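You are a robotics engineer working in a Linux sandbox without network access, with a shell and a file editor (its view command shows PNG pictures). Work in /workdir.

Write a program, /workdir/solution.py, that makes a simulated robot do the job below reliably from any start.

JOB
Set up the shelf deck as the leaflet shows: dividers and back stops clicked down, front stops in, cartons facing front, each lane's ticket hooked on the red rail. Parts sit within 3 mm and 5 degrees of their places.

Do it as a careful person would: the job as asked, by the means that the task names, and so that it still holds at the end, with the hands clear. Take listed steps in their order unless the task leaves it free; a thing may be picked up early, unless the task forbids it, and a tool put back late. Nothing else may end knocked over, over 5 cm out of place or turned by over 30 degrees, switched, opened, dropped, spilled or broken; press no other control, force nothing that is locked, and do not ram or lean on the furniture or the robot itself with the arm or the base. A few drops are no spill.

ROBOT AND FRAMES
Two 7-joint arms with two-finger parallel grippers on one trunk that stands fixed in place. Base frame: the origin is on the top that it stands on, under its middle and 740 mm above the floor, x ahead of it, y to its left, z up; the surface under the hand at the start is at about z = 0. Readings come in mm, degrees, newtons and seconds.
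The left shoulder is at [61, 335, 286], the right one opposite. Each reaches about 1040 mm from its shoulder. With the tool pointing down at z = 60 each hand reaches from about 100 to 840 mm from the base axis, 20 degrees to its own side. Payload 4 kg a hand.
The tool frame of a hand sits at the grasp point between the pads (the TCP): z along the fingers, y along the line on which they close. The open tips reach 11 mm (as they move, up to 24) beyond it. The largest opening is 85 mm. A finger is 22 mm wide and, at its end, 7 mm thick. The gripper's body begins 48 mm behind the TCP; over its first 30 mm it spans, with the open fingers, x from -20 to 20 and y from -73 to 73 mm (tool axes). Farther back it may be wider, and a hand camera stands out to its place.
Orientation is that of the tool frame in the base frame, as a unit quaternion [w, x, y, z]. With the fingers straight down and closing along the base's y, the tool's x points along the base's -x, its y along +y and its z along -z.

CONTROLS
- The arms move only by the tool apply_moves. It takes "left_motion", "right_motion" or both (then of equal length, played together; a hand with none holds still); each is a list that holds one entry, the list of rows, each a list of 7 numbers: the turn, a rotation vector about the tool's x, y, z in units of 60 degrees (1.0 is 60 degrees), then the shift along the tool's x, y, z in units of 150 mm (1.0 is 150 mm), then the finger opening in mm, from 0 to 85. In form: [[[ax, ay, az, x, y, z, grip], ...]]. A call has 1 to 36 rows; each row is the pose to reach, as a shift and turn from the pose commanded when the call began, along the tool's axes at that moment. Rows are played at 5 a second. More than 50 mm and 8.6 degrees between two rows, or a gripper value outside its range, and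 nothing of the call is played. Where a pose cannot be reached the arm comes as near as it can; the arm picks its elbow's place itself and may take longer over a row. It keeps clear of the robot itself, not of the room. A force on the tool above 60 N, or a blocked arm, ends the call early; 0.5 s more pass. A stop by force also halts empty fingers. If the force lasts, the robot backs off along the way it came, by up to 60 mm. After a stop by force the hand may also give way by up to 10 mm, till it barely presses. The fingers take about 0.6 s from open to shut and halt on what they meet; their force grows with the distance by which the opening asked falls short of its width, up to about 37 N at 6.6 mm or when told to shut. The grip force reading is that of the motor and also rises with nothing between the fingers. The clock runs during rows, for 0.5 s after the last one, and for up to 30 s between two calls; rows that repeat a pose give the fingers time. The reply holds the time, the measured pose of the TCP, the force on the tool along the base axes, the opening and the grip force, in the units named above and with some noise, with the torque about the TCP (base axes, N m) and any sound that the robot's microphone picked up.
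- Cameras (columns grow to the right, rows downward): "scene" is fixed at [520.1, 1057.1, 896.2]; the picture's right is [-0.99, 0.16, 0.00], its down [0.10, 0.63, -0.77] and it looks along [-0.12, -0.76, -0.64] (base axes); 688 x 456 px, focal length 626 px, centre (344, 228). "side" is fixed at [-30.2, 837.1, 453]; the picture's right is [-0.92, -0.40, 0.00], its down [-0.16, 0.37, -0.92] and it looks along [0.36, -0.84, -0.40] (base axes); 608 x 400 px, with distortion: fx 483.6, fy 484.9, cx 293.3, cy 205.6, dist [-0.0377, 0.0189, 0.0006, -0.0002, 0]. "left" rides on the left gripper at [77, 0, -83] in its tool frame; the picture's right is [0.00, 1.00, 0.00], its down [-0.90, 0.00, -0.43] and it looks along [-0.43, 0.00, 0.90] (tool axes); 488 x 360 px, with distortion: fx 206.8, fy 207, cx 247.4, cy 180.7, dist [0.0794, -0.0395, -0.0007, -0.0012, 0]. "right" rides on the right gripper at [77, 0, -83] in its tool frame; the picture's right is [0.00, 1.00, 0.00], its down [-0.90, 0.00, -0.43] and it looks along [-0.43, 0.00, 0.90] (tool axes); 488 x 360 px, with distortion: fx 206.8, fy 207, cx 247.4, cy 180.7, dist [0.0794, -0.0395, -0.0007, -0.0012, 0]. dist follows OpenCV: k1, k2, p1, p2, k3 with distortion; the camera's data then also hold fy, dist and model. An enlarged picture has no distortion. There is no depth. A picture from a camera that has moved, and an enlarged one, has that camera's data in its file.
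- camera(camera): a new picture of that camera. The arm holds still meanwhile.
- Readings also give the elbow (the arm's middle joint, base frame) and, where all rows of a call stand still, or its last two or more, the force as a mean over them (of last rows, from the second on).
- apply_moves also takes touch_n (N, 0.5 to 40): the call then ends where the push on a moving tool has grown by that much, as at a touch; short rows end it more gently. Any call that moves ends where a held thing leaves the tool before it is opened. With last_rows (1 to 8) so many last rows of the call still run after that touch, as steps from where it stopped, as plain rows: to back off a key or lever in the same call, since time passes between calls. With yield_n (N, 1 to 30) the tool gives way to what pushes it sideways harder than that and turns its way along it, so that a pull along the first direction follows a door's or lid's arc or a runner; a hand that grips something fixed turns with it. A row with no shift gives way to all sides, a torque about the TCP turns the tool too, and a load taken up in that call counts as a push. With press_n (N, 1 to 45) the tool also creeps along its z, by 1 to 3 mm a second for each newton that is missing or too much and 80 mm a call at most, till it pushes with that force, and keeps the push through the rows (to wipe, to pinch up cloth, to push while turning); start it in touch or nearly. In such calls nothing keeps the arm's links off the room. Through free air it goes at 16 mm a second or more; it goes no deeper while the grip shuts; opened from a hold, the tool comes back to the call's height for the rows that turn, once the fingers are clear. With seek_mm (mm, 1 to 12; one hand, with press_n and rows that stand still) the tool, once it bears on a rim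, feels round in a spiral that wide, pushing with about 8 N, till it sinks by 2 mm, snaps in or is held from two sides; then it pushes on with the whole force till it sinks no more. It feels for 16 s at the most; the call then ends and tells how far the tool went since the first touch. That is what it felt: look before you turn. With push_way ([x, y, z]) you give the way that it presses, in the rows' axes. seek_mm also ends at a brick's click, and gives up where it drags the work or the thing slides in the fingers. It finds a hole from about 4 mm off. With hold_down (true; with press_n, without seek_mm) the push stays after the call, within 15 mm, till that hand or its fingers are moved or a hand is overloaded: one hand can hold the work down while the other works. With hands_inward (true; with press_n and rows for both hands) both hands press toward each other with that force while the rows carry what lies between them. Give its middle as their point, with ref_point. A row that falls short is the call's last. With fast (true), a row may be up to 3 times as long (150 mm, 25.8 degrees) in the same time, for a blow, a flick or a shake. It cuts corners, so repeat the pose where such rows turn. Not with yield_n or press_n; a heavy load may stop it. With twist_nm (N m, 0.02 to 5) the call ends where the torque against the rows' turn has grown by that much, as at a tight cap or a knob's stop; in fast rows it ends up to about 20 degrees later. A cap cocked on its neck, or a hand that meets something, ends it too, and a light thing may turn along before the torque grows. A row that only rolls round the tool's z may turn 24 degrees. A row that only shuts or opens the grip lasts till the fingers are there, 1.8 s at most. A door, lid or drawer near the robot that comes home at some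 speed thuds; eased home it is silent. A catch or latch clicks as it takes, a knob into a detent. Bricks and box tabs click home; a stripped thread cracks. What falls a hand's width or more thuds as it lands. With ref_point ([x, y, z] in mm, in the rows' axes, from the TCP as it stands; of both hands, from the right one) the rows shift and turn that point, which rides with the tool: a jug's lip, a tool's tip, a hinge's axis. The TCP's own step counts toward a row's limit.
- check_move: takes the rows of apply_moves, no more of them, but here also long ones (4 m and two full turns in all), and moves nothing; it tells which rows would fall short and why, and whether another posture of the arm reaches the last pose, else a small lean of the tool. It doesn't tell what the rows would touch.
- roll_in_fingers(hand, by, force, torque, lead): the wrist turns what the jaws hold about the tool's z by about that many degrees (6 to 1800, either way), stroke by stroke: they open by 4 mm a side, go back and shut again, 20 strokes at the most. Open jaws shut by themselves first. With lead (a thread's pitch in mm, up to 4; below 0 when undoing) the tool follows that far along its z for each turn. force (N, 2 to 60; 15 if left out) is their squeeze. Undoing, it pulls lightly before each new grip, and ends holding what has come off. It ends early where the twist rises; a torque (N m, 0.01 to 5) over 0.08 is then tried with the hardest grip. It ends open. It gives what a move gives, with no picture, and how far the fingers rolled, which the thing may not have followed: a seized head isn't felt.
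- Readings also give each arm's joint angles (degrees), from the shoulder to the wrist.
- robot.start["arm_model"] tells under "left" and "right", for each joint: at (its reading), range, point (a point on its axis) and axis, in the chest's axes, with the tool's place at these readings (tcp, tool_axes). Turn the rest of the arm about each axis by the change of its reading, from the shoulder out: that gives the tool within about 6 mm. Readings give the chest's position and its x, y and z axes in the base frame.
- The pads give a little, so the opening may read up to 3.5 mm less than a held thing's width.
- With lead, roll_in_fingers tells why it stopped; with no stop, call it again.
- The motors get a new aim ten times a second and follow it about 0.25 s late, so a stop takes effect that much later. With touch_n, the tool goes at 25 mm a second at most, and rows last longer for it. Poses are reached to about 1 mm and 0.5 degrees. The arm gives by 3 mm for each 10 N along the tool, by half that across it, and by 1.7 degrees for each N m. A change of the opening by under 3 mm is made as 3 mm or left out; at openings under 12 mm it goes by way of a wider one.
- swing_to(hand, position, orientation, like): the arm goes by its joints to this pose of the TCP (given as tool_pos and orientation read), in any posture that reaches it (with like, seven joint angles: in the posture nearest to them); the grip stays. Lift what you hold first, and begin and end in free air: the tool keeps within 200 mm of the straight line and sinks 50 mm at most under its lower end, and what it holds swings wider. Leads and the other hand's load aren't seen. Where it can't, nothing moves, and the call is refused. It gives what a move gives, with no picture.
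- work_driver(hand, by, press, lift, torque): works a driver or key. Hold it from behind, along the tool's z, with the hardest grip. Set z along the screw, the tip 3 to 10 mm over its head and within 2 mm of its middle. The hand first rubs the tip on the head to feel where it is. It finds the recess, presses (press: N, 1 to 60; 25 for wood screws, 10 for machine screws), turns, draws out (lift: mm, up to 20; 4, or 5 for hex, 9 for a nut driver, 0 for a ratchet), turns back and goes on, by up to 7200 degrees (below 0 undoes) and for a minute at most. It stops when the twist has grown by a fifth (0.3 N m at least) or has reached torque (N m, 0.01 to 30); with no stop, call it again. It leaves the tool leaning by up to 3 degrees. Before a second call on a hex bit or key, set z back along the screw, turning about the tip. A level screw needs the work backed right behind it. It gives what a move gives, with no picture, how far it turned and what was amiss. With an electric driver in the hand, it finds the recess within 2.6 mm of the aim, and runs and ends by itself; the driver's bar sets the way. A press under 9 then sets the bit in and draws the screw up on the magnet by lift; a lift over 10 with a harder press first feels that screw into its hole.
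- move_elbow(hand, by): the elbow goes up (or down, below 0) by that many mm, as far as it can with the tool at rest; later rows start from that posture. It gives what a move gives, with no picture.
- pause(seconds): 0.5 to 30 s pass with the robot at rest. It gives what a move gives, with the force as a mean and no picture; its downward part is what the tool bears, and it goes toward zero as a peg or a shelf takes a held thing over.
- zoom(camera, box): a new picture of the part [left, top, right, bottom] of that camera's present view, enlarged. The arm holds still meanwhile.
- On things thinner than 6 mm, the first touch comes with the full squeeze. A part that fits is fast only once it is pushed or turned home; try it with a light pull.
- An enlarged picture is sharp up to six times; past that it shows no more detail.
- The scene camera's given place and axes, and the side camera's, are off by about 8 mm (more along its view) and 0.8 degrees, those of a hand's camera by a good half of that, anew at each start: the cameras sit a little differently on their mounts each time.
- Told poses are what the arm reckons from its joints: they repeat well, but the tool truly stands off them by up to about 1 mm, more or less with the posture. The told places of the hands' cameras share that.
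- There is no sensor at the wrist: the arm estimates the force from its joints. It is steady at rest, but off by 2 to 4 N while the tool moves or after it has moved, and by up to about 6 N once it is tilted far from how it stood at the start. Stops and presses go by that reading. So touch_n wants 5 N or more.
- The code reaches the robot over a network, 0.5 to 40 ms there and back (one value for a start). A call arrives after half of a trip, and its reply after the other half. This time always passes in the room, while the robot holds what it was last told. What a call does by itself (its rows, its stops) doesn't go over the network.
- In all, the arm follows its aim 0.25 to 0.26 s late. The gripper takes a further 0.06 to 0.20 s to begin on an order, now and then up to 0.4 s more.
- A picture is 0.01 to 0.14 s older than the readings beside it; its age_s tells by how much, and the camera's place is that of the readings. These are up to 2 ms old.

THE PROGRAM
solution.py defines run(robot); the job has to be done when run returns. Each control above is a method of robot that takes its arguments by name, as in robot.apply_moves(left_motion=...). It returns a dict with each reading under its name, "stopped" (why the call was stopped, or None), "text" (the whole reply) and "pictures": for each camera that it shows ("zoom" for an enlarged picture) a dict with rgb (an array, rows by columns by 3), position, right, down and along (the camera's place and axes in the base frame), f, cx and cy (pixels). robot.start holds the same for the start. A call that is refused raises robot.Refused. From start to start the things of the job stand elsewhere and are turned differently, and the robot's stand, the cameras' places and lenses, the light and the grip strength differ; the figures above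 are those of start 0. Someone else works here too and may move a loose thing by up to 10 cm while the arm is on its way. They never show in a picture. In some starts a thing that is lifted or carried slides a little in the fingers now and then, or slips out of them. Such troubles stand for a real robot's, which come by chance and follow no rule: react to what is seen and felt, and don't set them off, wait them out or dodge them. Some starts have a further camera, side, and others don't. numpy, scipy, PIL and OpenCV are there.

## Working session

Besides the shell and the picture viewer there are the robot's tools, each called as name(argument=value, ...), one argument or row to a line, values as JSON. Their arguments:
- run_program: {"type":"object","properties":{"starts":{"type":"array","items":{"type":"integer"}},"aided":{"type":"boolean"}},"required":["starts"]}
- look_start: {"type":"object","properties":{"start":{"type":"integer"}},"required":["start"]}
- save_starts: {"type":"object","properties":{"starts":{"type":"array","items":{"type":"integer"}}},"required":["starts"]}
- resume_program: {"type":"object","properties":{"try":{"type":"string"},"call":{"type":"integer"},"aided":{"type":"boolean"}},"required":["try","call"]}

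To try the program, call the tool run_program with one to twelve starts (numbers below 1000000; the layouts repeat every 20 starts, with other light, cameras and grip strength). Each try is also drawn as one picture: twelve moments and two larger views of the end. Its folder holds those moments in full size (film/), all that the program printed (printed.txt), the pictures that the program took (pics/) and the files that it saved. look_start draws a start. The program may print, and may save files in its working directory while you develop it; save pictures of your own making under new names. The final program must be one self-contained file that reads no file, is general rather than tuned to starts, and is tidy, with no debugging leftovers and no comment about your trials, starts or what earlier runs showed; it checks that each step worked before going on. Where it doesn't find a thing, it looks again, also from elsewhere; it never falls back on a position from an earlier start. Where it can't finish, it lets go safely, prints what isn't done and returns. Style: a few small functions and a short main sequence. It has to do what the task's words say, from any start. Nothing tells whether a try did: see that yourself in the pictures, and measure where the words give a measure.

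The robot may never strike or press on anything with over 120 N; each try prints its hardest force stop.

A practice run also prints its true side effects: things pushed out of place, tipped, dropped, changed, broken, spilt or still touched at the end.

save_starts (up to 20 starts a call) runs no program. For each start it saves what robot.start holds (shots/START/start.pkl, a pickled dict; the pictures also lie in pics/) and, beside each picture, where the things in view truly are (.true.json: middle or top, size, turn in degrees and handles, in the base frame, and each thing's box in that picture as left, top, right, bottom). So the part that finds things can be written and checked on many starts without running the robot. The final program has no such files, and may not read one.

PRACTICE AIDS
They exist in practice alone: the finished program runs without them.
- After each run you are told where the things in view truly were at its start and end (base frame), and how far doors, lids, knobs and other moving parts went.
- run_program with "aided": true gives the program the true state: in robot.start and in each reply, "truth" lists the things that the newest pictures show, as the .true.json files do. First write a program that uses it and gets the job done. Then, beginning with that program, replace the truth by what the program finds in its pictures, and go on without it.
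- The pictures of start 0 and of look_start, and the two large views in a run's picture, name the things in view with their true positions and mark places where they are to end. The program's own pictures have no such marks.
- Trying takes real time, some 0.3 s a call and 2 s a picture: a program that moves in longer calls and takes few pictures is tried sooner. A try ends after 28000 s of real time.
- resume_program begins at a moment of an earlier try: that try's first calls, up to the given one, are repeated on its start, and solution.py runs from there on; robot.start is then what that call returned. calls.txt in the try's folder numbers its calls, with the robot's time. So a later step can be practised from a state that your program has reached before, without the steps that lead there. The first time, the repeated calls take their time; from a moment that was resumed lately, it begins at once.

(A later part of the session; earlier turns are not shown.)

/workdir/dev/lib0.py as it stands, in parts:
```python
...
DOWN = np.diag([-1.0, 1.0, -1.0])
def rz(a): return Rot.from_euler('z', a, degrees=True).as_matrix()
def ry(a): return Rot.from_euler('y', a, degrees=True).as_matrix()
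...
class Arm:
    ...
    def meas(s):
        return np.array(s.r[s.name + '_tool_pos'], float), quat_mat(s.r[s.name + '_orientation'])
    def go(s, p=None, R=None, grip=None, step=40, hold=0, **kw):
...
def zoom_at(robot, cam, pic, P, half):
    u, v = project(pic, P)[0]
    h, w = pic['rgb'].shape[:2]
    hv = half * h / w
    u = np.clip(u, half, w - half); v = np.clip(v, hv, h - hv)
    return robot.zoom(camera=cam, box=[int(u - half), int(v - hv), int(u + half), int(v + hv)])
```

run_program(
  starts=[0],
)

```text
start 0: the program ran to its end; ended at 1 s after 13 calls; force stops 0; side effects: none; picture: runs/003_start0/film.png
truly, at the start (base frame, mm): front stop middle [304.0, -169.0, 28.0], turned -76.0 degrees; serum carton middle [538.0, -181.0, 50.0], turned -91.0 degrees; serum carton middle [613.0, -150.0, 50.0], turned -68.0 degrees; price ticket middle [199.0, -210.0, 39.0], turned -103.0 degrees; front stop middle [323.0, -244.0, 28.0], turned -76.0 degrees; serum carton middle [431.0, -123.0, 50.0], turned -97.0 degrees; serum carton middle [561.0, -275.0, 50.0], turned -96.0 degrees; price ticket middle [181.0, -286.0, 39.0], turned -103.0 degrees; front stop middle [343.0, -320.0, 28.0], turned -76.0 degrees; serum carton middle [415.0, -251.0, 50.0], turned -73.0 degrees; serum carton middle [498.0, -48.0, 50.0], turned -72.0 degrees; price ticket middle [217.0, -134.0, 39.0], turned -103.0 degrees; lane divider middle [229.0, 238.0, 29.0], turned -106.0 degrees; lane divider middle [223.0, 304.0, 29.0], turned -94.0 degrees; lane divider middle [310.0, 345.0, 29.0], turned -90.0 degrees; lane divider middle [267.0, 406.0, 29.0], turned -107.0 degrees
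truly, at the end (base frame, mm): front stop middle [304.0, -169.0, 28.0], turned -76.0 degrees; serum carton middle [538.0, -181.0, 50.0], turned -91.0 degrees; serum carton middle [613.0, -150.0, 50.0], turned -68.0 degrees; price ticket middle [199.0, -210.0, 39.0], turned -103.0 degrees; front stop middle [323.0, -244.0, 28.0], turned -76.0 degrees; serum carton middle [431.0, -123.0, 50.0], turned -97.0 degrees; serum carton middle [561.0, -275.0, 50.0], turned -96.0 degrees; price ticket middle [181.0, -286.0, 39.0], turned -103.0 degrees; front stop middle [343.0, -320.0, 28.0], turned -76.0 degrees; serum carton middle [415.0, -251.0, 50.0], turned -73.0 degrees; serum carton middle [498.0, -48.0, 50.0], turned -72.0 degrees; price ticket middle [217.0, -134.0, 39.0], turned -103.0 degrees; lane divider middle [229.0, 238.0, 29.0], turned -106.0 degrees; lane divider middle [223.0, 304.0, 29.0], turned -94.0 degrees; lane divider middle [310.0, 345.0, 29.0], turned -90.0 degrees; lane divider middle [267.0, 406.0, 29.0], turned -107.0 degrees
les: [16.9, 11.4, -25.1, 92.7, 15.9, 66.3, 133.7]
left_elbow: [139.0, 312.1, 699.2]
right_tool_pos: [479.3, -256.1, 300.6]
right_orientation: [0.0, 0.0, 1.0, 0.0]
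right_ft_force: [-0.3, 0.3, 0.2]
right_torque: [0.01, -0.02, -0.03]
right_finger_gap: 85.1
right_gripper_force: 0.0
right_joint angles: [-33.0, 33.0, -72.1, 86.2, 31.4, 83.6, 140.3]
right_elbow: [243.0, -460.0, 642.0]
left joints allow a turn about the tool's z of: [40.0, -320.0]
chest position: [-0.0, 0.2, 285.9]
chest axes: [[1.0, 0.0, 0.0], [0.0, 1.0, 0.0], [0.0, 0.0, 1.0]]
dict_keys(['stopped', 'text', 'clock', 'left_tool_pos', 'left_orientation', 'left_ft_force', 'left_torque', 'left_finger_gap', 'left_gripper_force', 'left_joint angles', 'left_elbow', 'right_tool_pos', 'right_orientation', 'right_ft_force', 'right_torque', 'right_finger_gap', 'right_gripper_force', 'right_joint angles', 'right_elbow', "left joints allow a turn about the tool's z of", 'chest position', 'chest axes', 'pictures']) dict_keys([])
taken
1.91 times; it has an f, cx and cy of its own
{'position': array([344.5,  98.9, 390.8]), 'right': array([-0.0034,  1.    , -0.0016]), 'down': array([0.7599, 0.0037, 0.6501]), 'along': array([ 0.6501,  0.001 , -0.7599]), 'f': 394.3, 'cx': 238.8, 'cy': 224.7, 'age_s': 0.074, 'rgb': (360, 488, 3)}
3.82 times; it has an f, cx and cy of its own
{'position': array([344.5,  98.9, 390.9]), 'right': array([-0.0033,  1.    , -0.0018]), 'down': array([0.7598, 0.0037, 0.6502]), 'along': array([ 0.6502,  0.0009, -0.7598]), 'f': 790.9, 'cx': 439.2, 'cy': 414.4, 'age_s': 0.084, 'rgb': (360, 488, 3)}
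3.82 times; it has an f, cx and cy of its own
{'position': array([344.5,  98.9, 390.9]), 'right': array([-0.0032,  1.    , -0.0019]), 'down': array([0.7597, 0.0037, 0.6503]), 'along': array([ 6.503e-01,  7.000e-04, -7.597e-01]), 'f': 790.9, 'cx': 28.4, 'cy': 414.4, 'age_s': 0.094, 'rgb': (360, 488, 3)}
3.76 times; it has an f, cx and cy of its own
{'position': array([344.4,  98.9, 390.9]), 'right': array([-0.0032,  1.    , -0.002 ]), 'down': array([0.7596, 0.0037, 0.6504]), 'along': array([ 6.504e-01,  6.000e-04, -7.596e-01]), 'f': 778.3, 'cx': 436.2, 'cy': 152.5, 'age_s': 0.071, 'rgb': (360, 488, 3)}
3.76 times; it has an f, cx and cy of its own
{'position': array([344.4,  98.9, 390.9]), 'right': array([-0.0031,  1.    , -0.0021]), 'down': array([0.7596, 0.0037, 0.6505]), 'along': array([ 6.505e-01,  5.000e-04, -7.596e-01]), 'f': 778.3, 'cx': 31.7, 'cy': 152.5, 'age_s': 0.081, 'rgb': (360, 488, 3)}
```

```bash
cd /workdir; ls runs/003_start0 runs/003_start0/pics; cat runs/003_start0/calls.txt; cat > dev/mont.py <<'EOF'
import sys
from PIL import Image
# usage: mont.py out cols [rot180] files...
out, cols = sys.argv[1], int(sys.argv[2])
files = sys.argv[3:]
rot = False; sc = 1
while files[0].startswith('-'):
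    if files[0] == '-r': rot = True
    if files[0].startswith('-s'): sc = float(files[0][2:])
    files = files[1:]
ims = [Image.open(f).convert('RGB') for f in files]
if rot: ims = [i.rotate(180) for i in ims]
if sc != 1: ims = [i.resize((int(i.width*sc), int(i.height*sc)), Image.LANCZOS) for i in ims]
w = max(i.width for i in ims); h = max(i.height for i in ims)
W = Image.new('RGB', (w*cols, h*((len(ims)+cols-1)//cols)))
for k, i in enumerate(ims): W.paste(i, ((k % cols)*w, (k//cols)*h))
W.save(out)
EOF
ls runs/003_start0/pics/*.png
```

```text
runs/003_start0:
calls.txt
film
film.png
pics
printed.txt
solution.py

runs/003_start0/pics:
000_left.json
000_left.png
000_right.json
000_right.png
000_scene.json
000_scene.png
000_side.json
000_side.png
002_left.json
002_left.png
003_zoom.json
003_zoom.png
004_zoom.json
004_zoom.png
005_zoom.json
005_zoom.png
006_zoom.json
006_zoom.png
007_zoom.json
007_zoom.png
008_zoom.json
008_zoom.png
009_zoom.json
009_zoom.png
010_zoom.json
010_zoom.png
011_zoom.json
011_zoom.png
012_zoom.json
012_zoom.png
013_zoom.json
013_zoom.png
1 0.9 s apply_moves
2 0.9 s camera
3 1.0 s zoom
4 1.0 s zoom
5 1.0 s zoom
6 1.0 s zoom
7 1.0 s zoom
8 1.0 s zoom
9 1.0 s zoom
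10 1.0 s zoom
11 1.0 s zoom
12 1.1 s zoom
13 1.1 s zoom
runs/003_start0/pics/000_left.png
runs/003_start0/pics/000_right.png
runs/003_start0/pics/000_scene.png
runs/003_start0/pics/000_side.png
runs/003_start0/pics/002_left.png
runs/003_start0/pics/003_zoom.png
runs/003_start0/pics/004_zoom.png
runs/003_start0/pics/005_zoom.png
runs/003_start0/pics/006_zoom.png
runs/003_start0/pics/007_zoom.png
runs/003_start0/pics/008_zoom.png
runs/003_start0/pics/009_zoom.png
runs/003_start0/pics/010_zoom.png
runs/003_start0/pics/011_zoom.png
runs/003_start0/pics/012_zoom.png
runs/003_start0/pics/013_zoom.png
```

```bash
cd /workdir; P=runs/003_start0/pics; python3 dev/mont.py view/a.png 3 -r $P/002_left.png $P/00[3-7]_zoom.png; python3 dev/mont.py view/b.png 3 $P/00[89]_zoom.png $P/01*_zoom.png
```

```text
(no output)
```

View /workdir/view/a.png

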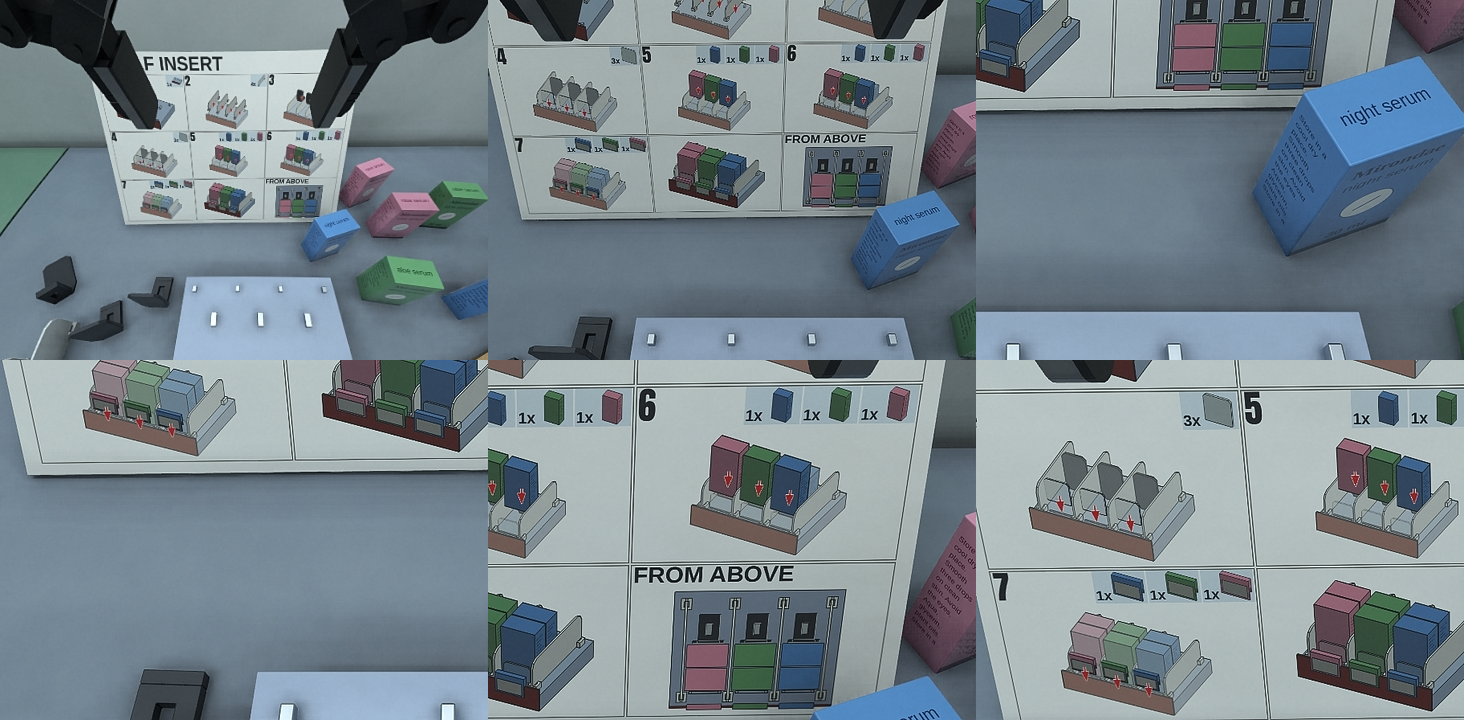

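View /workdir/view/b.png

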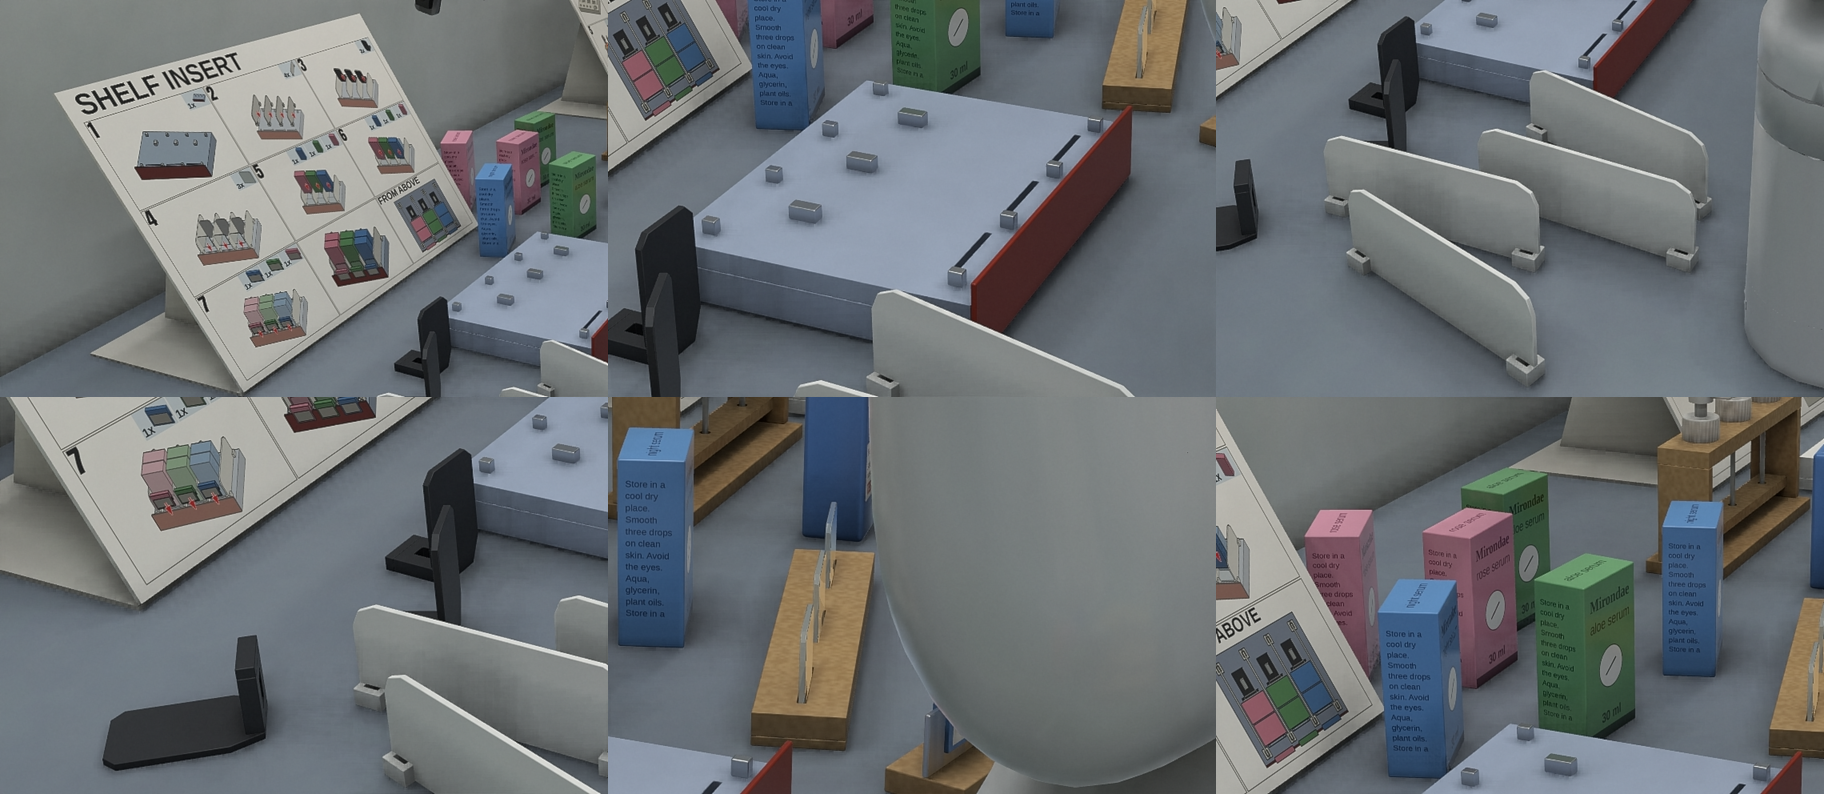

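```bash
cd /workdir; cat > dev/ex2.py <<'EOF'
def run(robot):
    L, R = Arm(robot, 'left'), Arm(robot, 'right')
    r = L.go([440, 100, 380], ry(-22) @ DOWN, hold=2)
    pic = robot.camera(camera='left')['pictures']['left']
    r = L.go([470, 100, 360], ry(-35) @ DOWN, hold=2)
    pic = robot.camera(camera='left')['pictures']['left']
EOF
cat > dev/ex2.py <<'EOF'
def look(robot, A, cam_pos, target, yaw=None):
    # place the camera at cam_pos, looking at target
    cam_pos, target = np.array(cam_pos, float), np.array(target, float)
    d = target - cam_pos; d /= np.linalg.norm(d)
    if yaw is None: yaw = np.degrees(np.arctan2(d[1], d[0]))
    dl = rz(-yaw) @ d
    pitch = np.degrees(np.arctan2(dl[0], -dl[2])) - 25.5
    Rm = rz(yaw) @ ry(-pitch) @ DOWN
    p = cam_pos - Rm @ np.array([77, 0, -83.])
    print('tcp', p.round(), 'pitch', pitch)
    r = A.go(p, Rm, hold=2)
    if r['stopped']: print(r['stopped'])
    return robot.camera(camera=A.name)['pictures'][A.name]

def zb(robot, cam, u, v, hw):
    return robot.zoom(camera=cam, box=[int(u - hw), int(v - hw * .7377), int(u + hw), int(v + hw * .7377)])

def run(robot):
    L, R = Arm(robot, 'left'), Arm(robot, 'right')
    pic = look(robot, L, [400, 100, 400], [700, 100, 200])
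    for v in (100, 165, 230):
        for u in (160, 247, 330):
            zb(robot, 'left', u, v, 50)
EOF
cat dev/lib0.py dev/ex2.py > solution.py
```

```text
(no output)
```

run_program(
  starts=[2],
)

```text
start 2: the program ran to its end; ended at 2 s after 11 calls; force stops 0; side effects: none; picture: runs/004_start2/film.png
truly, at the start (base frame, mm): front stop middle [292.0, -139.0, 28.0], turned -82.0 degrees; serum carton middle [380.0, -343.0, 50.0], turned -80.0 degrees; serum carton middle [598.0, -152.0, 50.0], turned -119.0 degrees; price ticket middle [175.0, -136.0, 39.0], turned -101.0 degrees; front stop middle [302.0, -217.0, 28.0], turned -82.0 degrees; serum carton middle [403.0, -123.0, 50.0], turned -103.0 degrees; serum carton middle [586.0, -257.0, 50.0], turned -82.0 degrees; price ticket middle [159.0, -213.0, 39.0], turned -101.0 degrees; front stop middle [313.0, -294.0, 28.0], turned -82.0 degrees; serum carton middle [501.0, -212.0, 50.0], turned -66.0 degrees; serum carton middle [516.0, -64.0, 50.0], turned -95.0 degrees; price ticket middle [190.0, -60.0, 39.0], turned -101.0 degrees; lane divider middle [222.0, 250.0, 29.0], turned -82.0 degrees; lane divider middle [284.0, 302.0, 29.0], turned -89.0 degrees; lane divider middle [281.0, 352.0, 29.0], turned -80.0 degrees; lane divider middle [306.0, 435.0, 29.0], turned -99.0 degrees
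truly, at the end (base frame, mm): front stop middle [292.0, -139.0, 28.0], turned -82.0 degrees; serum carton middle [380.0, -343.0, 50.0], turned -80.0 degrees; serum carton middle [598.0, -152.0, 50.0], turned -119.0 degrees; price ticket middle [175.0, -136.0, 39.0], turned -101.0 degrees; front stop middle [302.0, -217.0, 28.0], turned -82.0 degrees; serum carton middle [403.0, -123.0, 50.0], turned -103.0 degrees; serum carton middle [586.0, -257.0, 50.0], turned -82.0 degrees; price ticket middle [159.0, -213.0, 39.0], turned -101.0 degrees; front stop middle [313.0, -294.0, 28.0], turned -82.0 degrees; serum carton middle [501.0, -212.0, 50.0], turned -66.0 degrees; serum carton middle [516.0, -64.0, 50.0], turned -95.0 degrees; price ticket middle [190.0, -60.0, 39.0], turned -101.0 degrees; lane divider middle [222.0, 250.0, 29.0], turned -82.0 degrees; lane divider middle [284.0, 302.0, 29.0], turned -89.0 degrees; lane divider middle [281.0, 352.0, 29.0], turned -80.0 degrees; lane divider middle [306.0, 435.0, 29.0], turned -99.0 degrees
tcp [509. 100. 368.] pitch 30.809932474020215
```

```bash
cd /workdir; P=runs/004_start2/pics; python3 dev/mont.py view/a.png 4 -r $(ls -r $P/*_zoom.png) $P/002_left.png
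```

```text
(no output)
```

View /workdir/view/a.png

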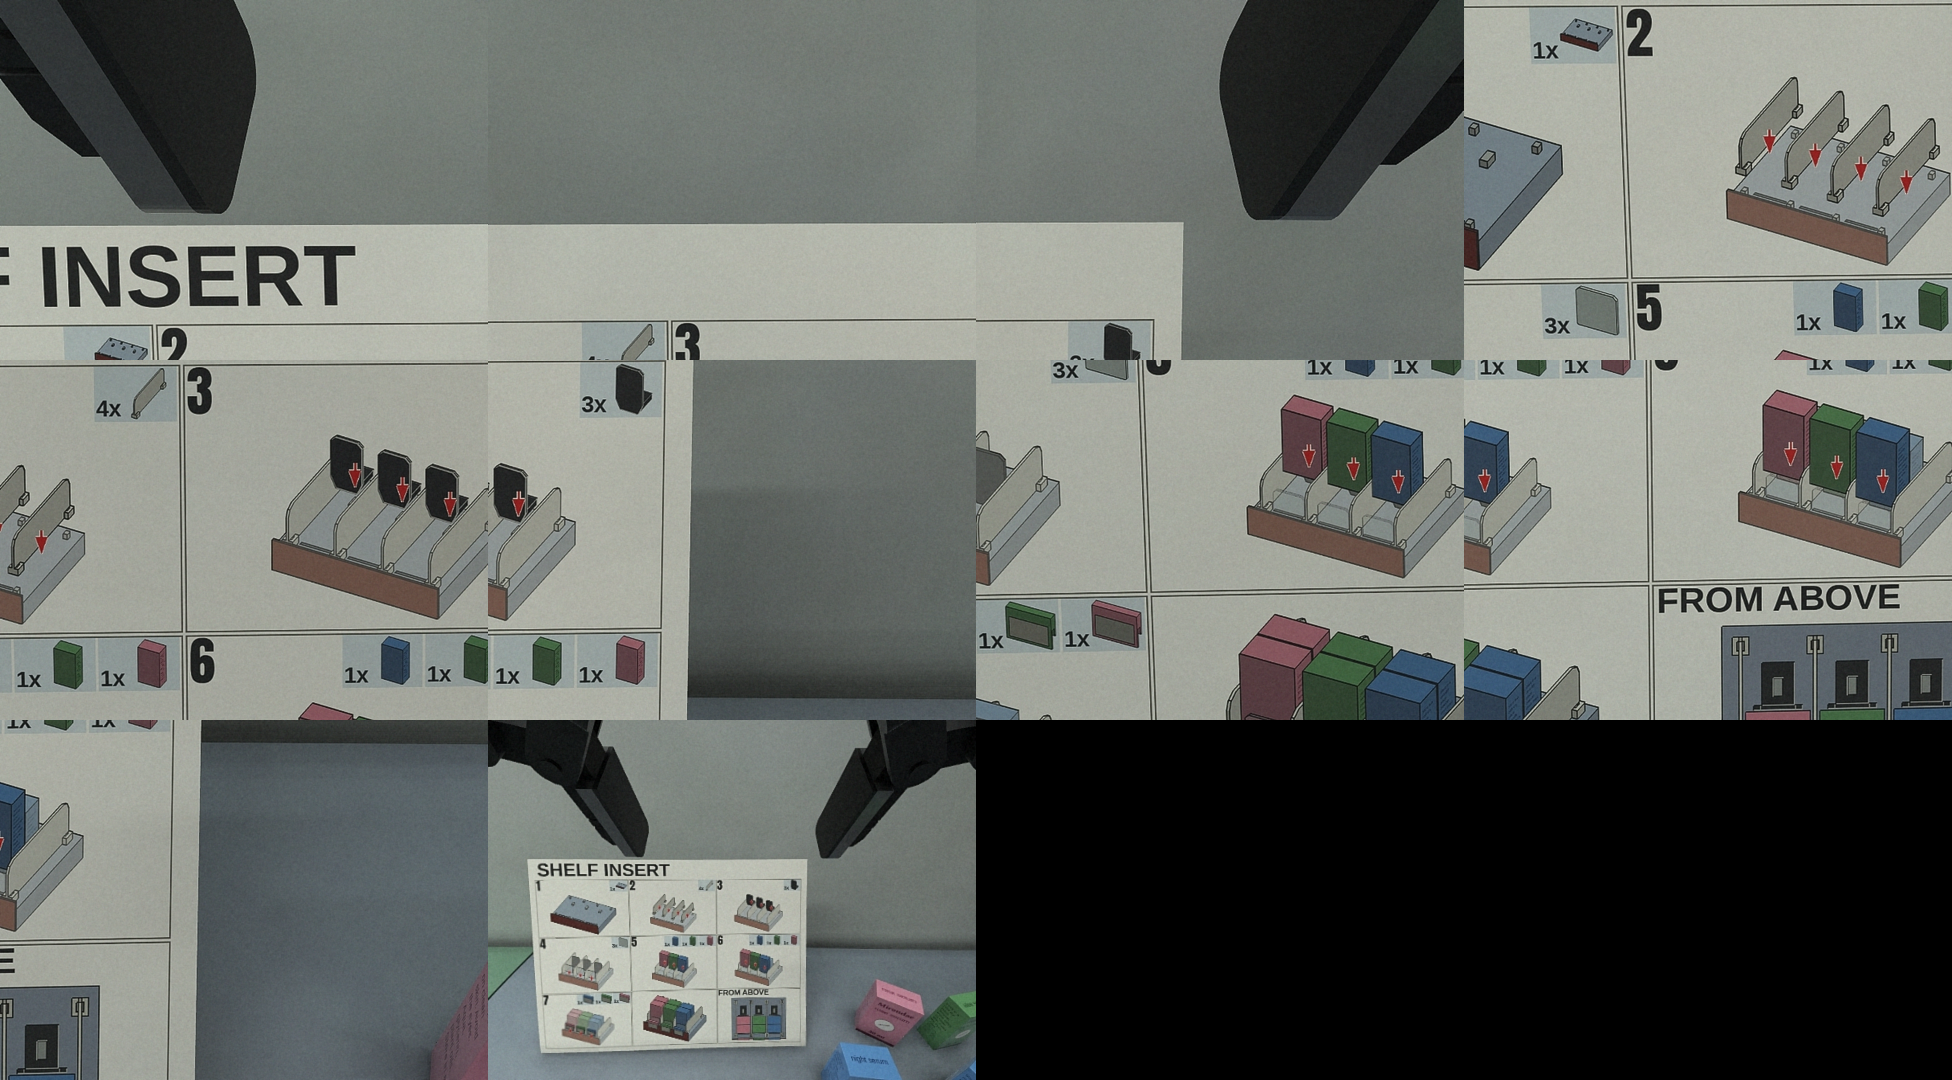

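```bash
cd /workdir; cat >> dev/lib0.py <<'EOF'

def view(robot, A, target, dist, yaw, tilt, halves=(), full=True):
    """Camera looks at target from dist; tilt = angle of the optical axis from straight down."""
    Rm = rz(yaw) @ ry(-(tilt - 25.5)) @ DOWN
    along = Rm @ np.array([-0.43, 0, 0.9025])
    down = Rm @ np.array([-0.9025, 0, -0.43])
    cam = np.array(target, float) - dist * along
    p = cam - Rm @ np.array([77, 0, -83.])
    r = A.go(p, Rm, hold=3)
    m, Rr = A.meas()
    print('tcp', p.round(), 'err', (m - p).round(1), np.degrees(Rot.from_matrix(Rm.T @ Rr).as_rotvec()).round(1), r['stopped'], r[A.name + '_joint angles'])
    pic = robot.camera(camera=A.name)['pictures'][A.name]
    for P, h in halves:
        zoom_at(robot, A.name, pic, P, h)
    return pic
EOF
cat > dev/ex3.py <<'EOF'
def run(robot):
    L, R = Arm(robot, 'left'), Arm(robot, 'right')
    D = [370, 70, 25]
    R.go([400, -400, 330])
    for yaw, tilt, dist in ((0, 10, 280), (0, 45, 260), (45, 30, 280), (90, 10, 280), (90, 45, 260), (135, 30, 280), (180, 10, 280), (180, 35, 260)):
        view(robot, L, D, dist, yaw, tilt, [(D, 130)])
    view(robot, L, D, 280, 90, 25)
    B = [440, 250, 25]
    view(robot, L, B, 240, 90, 30, [([420, 205, 30], 45), ([400, 270, 30], 45), ([440, 370, 20], 45)])
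    view(robot, L, B, 240, 45, 30, [([420, 205, 30], 45), ([400, 270, 30], 45), ([440, 370, 20], 45)])
    view(robot, L, B, 240, 0, 10, [([420, 205, 30], 45), ([400, 270, 30], 45), ([440, 370, 20], 45)])
    V = [267, 406, 29]
    view(robot, L, V, 240, 0, 5, [(V, 110), ([290, 400, 30], 45), ([340, 385, 0], 41)])
    view(robot, L, V, 240, 75, 45, [(V, 100), ([229, 238, 30], 100), ([340, 385, 0], 41)])
    L.go([400, 400, 330], DOWN)
    T = [199, -210, 39]
    F = [323, -244, 28]
    for yaw, tilt in ((0, 5), (0, 50), (-50, 40), (-103, 5), (-103, 45), (-150, 40), (-193, 40)):
        view(robot, R, T, 240, yaw, tilt, [(T, 41), (T, 120), (F, 41)])
EOF
cat dev/lib0.py dev/ex3.py > solution.py
```

```text
(no output)
```

run_program(
  starts=[0],
)

```text
start 0: the program ran to its end; ended at 59 s after 88 calls; force stops 0; side effects: none; picture: runs/005_start0/film.png
truly, at the start (base frame, mm): front stop middle [304.0, -169.0, 28.0], turned -76.0 degrees; serum carton middle [538.0, -181.0, 50.0], turned -91.0 degrees; serum carton middle [613.0, -150.0, 50.0], turned -68.0 degrees; price ticket middle [199.0, -210.0, 39.0], turned -103.0 degrees; front stop middle [323.0, -244.0, 28.0], turned -76.0 degrees; serum carton middle [431.0, -123.0, 50.0], turned -97.0 degrees; serum carton middle [561.0, -275.0, 50.0], turned -96.0 degrees; price ticket middle [181.0, -286.0, 39.0], turned -103.0 degrees; front stop middle [343.0, -320.0, 28.0], turned -76.0 degrees; serum carton middle [415.0, -251.0, 50.0], turned -73.0 degrees; serum carton middle [498.0, -48.0, 50.0], turned -72.0 degrees; price ticket middle [217.0, -134.0, 39.0], turned -103.0 degrees; lane divider middle [229.0, 238.0, 29.0], turned -106.0 degrees; lane divider middle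 [223.0, 304.0, 29.0], turned -94.0 degrees; lane divider middle [310.0, 345.0, 29.0], turned -90.0 degrees; lane divider middle [267.0, 406.0, 29.0], turned -107.0 degrees
truly, at the end (base frame, mm): front stop middle [304.0, -169.0, 28.0], turned -76.0 degrees; serum carton middle [538.0, -181.0, 50.0], turned -91.0 degrees; serum carton middle [613.0, -150.0, 50.0], turned -68.0 degrees; price ticket middle [199.0, -210.0, 39.0], turned -103.0 degrees; front stop middle [323.0, -244.0, 28.0], turned -76.0 degrees; serum carton middle [431.0, -123.0, 50.0], turned -97.0 degrees; serum carton middle [561.0, -275.0, 50.0], turned -96.0 degrees; price ticket middle [181.0, -286.0, 39.0], turned -103.0 degrees; front stop middle [343.0, -320.0, 28.0], turned -76.0 degrees; serum carton middle [415.0, -251.0, 50.0], turned -73.0 degrees; serum carton middle [498.0, -48.0, 50.0], turned -72.0 degrees; price ticket middle [217.0, -134.0, 39.0], turned -103.0 degrees; lane divider middle [229.0, 238.0, 29.0], turned -106.0 degrees; lane divider middle [223.0, 304.0, 29.0], turned -94.0 degrees; lane divider middle [310.0, 345.0, 29.0], turned -90.0 degrees; lane divider middle [267.0, 406.0, 29.0], turned -107.0 degrees
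tcp [374.  70. 200.] err [-0.5  0.  -0. ] [-0.2 -0.1 -0.1] None [16.4, 31.3, -26.1, 90.7, 3.5, 72.7, 137.9]
tcp [287.  70. 156.] err [ 0.4 -0.4  0.6] [0.  0.2 0.2] None [56.4, 13.3, -9.2, 128.6, 35.5, 35.2, 86.2]
tcp [330.  30. 191.] err [-0.1  0.3 -0.2] [ 0.2 -0.1  0. ] None [46.3, 20.8, -6.8, 104.4, 8.5, 55.6, 77.5]
tcp [370.  74. 200.] err [ 0.2 -0.1 -0. ] [-0.  -0.1  0.1] None [26.9, 15.0, -2.7, 113.1, -17.9, 45.6, 72.6]
tcp [370. -13. 156.] err [-0.4 -0.3  0.1] [-0.1 -0.1  0.1] None [61.1, 40.5, 10.5, 80.1, 5.2, 75.7, 35.9]
tcp [410.  30. 191.] err [-0.   0.1  0.7] [-0.   0.2  0.1] None [53.1, 30.2, 19.4, 89.6, -9.9, 66.3, 13.6]
tcp [366.  70. 200.] err [-0.3 -0.2 -0.1] [-0.2  0.1 -0. ] None [81.5, 15.0, 39.9, 116.6, 1.4, 40.1, -44.5]
tcp [429.  70. 169.] err [-0.4 -0.4 -0.2] [-0.2  0.1  0.1] None [47.7, 33.9, 25.6, 90.0, -19.4, 68.8, -16.1]
tcp [370.  28. 195.] err [ 0.  -0.6  0.3] [ 0.   0.1 -0.2] None [47.0, 23.0, 4.6, 99.4, -2.7, 57.3, 48.6]
tcp [440. 213. 156.] err [-0.2 -0.5  0.4] [ 0.2 -0.  -0.2] None [27.9, 23.4, 10.3, 108.0, 0.3, 50.2, 71.2]
tcp [414. 224. 156.] err [-0.2 -0.7  0.3] [-0.   0.  -0.2] None [18.7, 18.6, -1.6, 115.7, 6.7, 43.9, 109.8]
tcp [450. 250. 161.] err [-0.1  0.  -0. ] [0.1 0.1 0.1] None [0.8, 33.2, -13.3, 92.9, 3.9, 69.9, 165.3]
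tcp [289. 406. 163.] err [ 0.1 -0.3  0.4] [-0.2  0.1 -0. ] None [-42.5, 23.6, -39.0, 117.9, 17.5, 65.6, 172.9]
tcp [249. 339. 146.] err [0.2 0.2 0.2] [ 0.1  0.  -0. ] None [-2.0, 4.4, -32.2, 144.7, 32.9, 41.7, 48.0]
tcp [ 221. -210.  173.] err [0.2 0.3 0.4] [ 0.  -0.2  0. ] None [-30.2, 30.3, -73.9, 125.0, 16.6, 62.5, 124.9]
tcp [ 120. -210.  150.] err [47.   1.  11.8] [ 0.  20.8  0.2] None [-55.0, 16.1, -118.8, 144.9, 25.3, 44.3, 96.8]
tcp [ 161. -165.  162.] err [48.1  0.2 -4.7] [15.5 13.3 -4.2] None [-83.2, -30.0, -106.7, 123.9, -24.9, 65.2, 124.4]
tcp [ 194. -232.  173.] err [ 50.2   0.3 -16.6] [18.7 -4.6  7. ] None [-127.8, -29.6, -102.0, 132.6, -40.2, 73.6, 126.7]
tcp [ 215. -142.  156.] err [ 43.    0.2 -22.9] [19.  -5.  -6.8] None [-98.8, -54.7, -107.3, 105.2, -33.8, 88.5, 87.3]
tcp [ 250. -181.  162.] err [ 42.4  -0.3 -35.5] [ 10.1 -17.8  -2.7] None [-114.6, -63.2, -99.9, 104.0, -41.6, 99.3, 63.1]
tcp [ 256. -223.  162.] err [ 42.   -0.2 -37.4] [ -4.6 -20.2   1.2] None [-125.8, -65.4, -96.6, 107.8, -44.0, 102.5, 35.8]
```

```bash
cd /workdir; P=runs/005_start0/pics; ls $P/*.png | xargs -n1 basename | tr '\n' ' '; python3 dev/mont.py view/a.png 4 $(ls $P/*_zoom.png | head -8)
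```

```text
000_left.png 000_right.png 000_scene.png 000_side.png 003_left.png 004_zoom.png 007_left.png 008_zoom.png 010_left.png 011_zoom.png 013_left.png 014_zoom.png 017_left.png 018_zoom.png 020_left.png 021_zoom.png 023_left.png 024_zoom.png 027_left.png 028_zoom.png 030_left.png 033_left.png 034_zoom.png 035_zoom.png 036_zoom.png 038_left.png 039_zoom.png 040_zoom.png 041_zoom.png 043_left.png 044_zoom.png 045_zoom.png 046_zoom.png 049_left.png 050_zoom.png 051_zoom.png 052_zoom.png 054_left.png 055_zoom.png 056_zoom.png 057_zoom.png 061_right.png 062_zoom.png 063_zoom.png 064_zoom.png 067_right.png 068_zoom.png 069_zoom.png 070_zoom.png 072_right.png 073_zoom.png 074_zoom.png 075_zoom.png 078_right.png 079_zoom.png 080_zoom.png 081_zoom.png 083_right.png 084_zoom.png 085_zoom.png 086_zoom.png 088_right.png 089_zoom.png 090_zoom.png 091_zoom.png 094_right.png 095_zoom.png 096_zoom.png 097_zoom.png 
```

View /workdir/view/a.png

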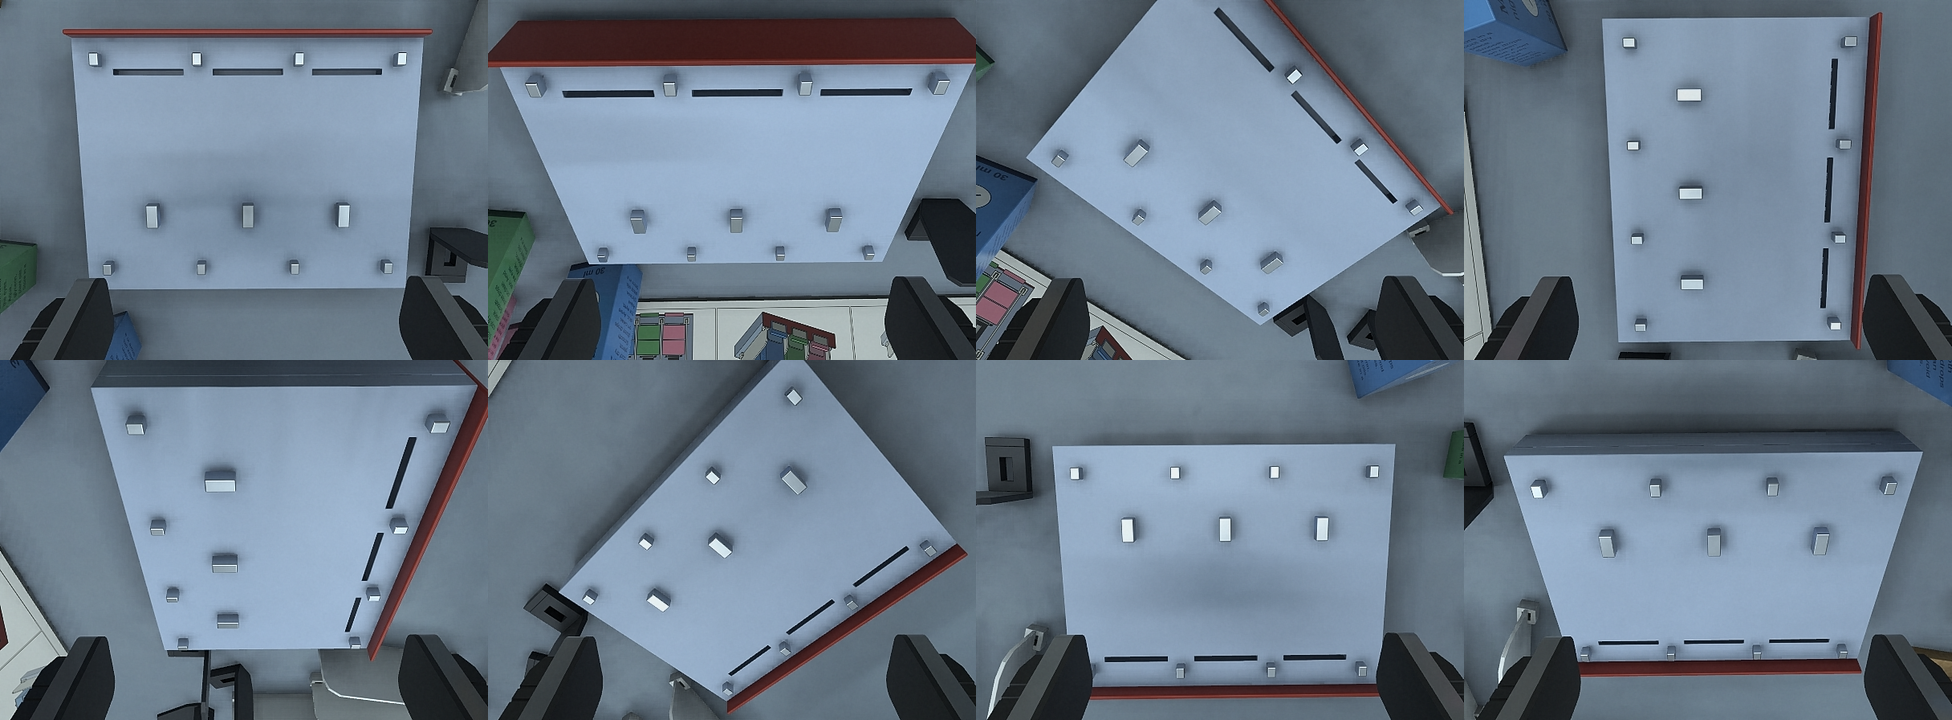

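```bash
cd /workdir; P=runs/005_start0/pics; python3 dev/mont.py view/b.png 4 $(ls $P/*_zoom.png | tail -n +9 | head -15); python3 dev/mont.py view/c.png 4 $(ls $P/*_zoom.png | tail -n +24 | head -20)
```

```text
(no output)
```

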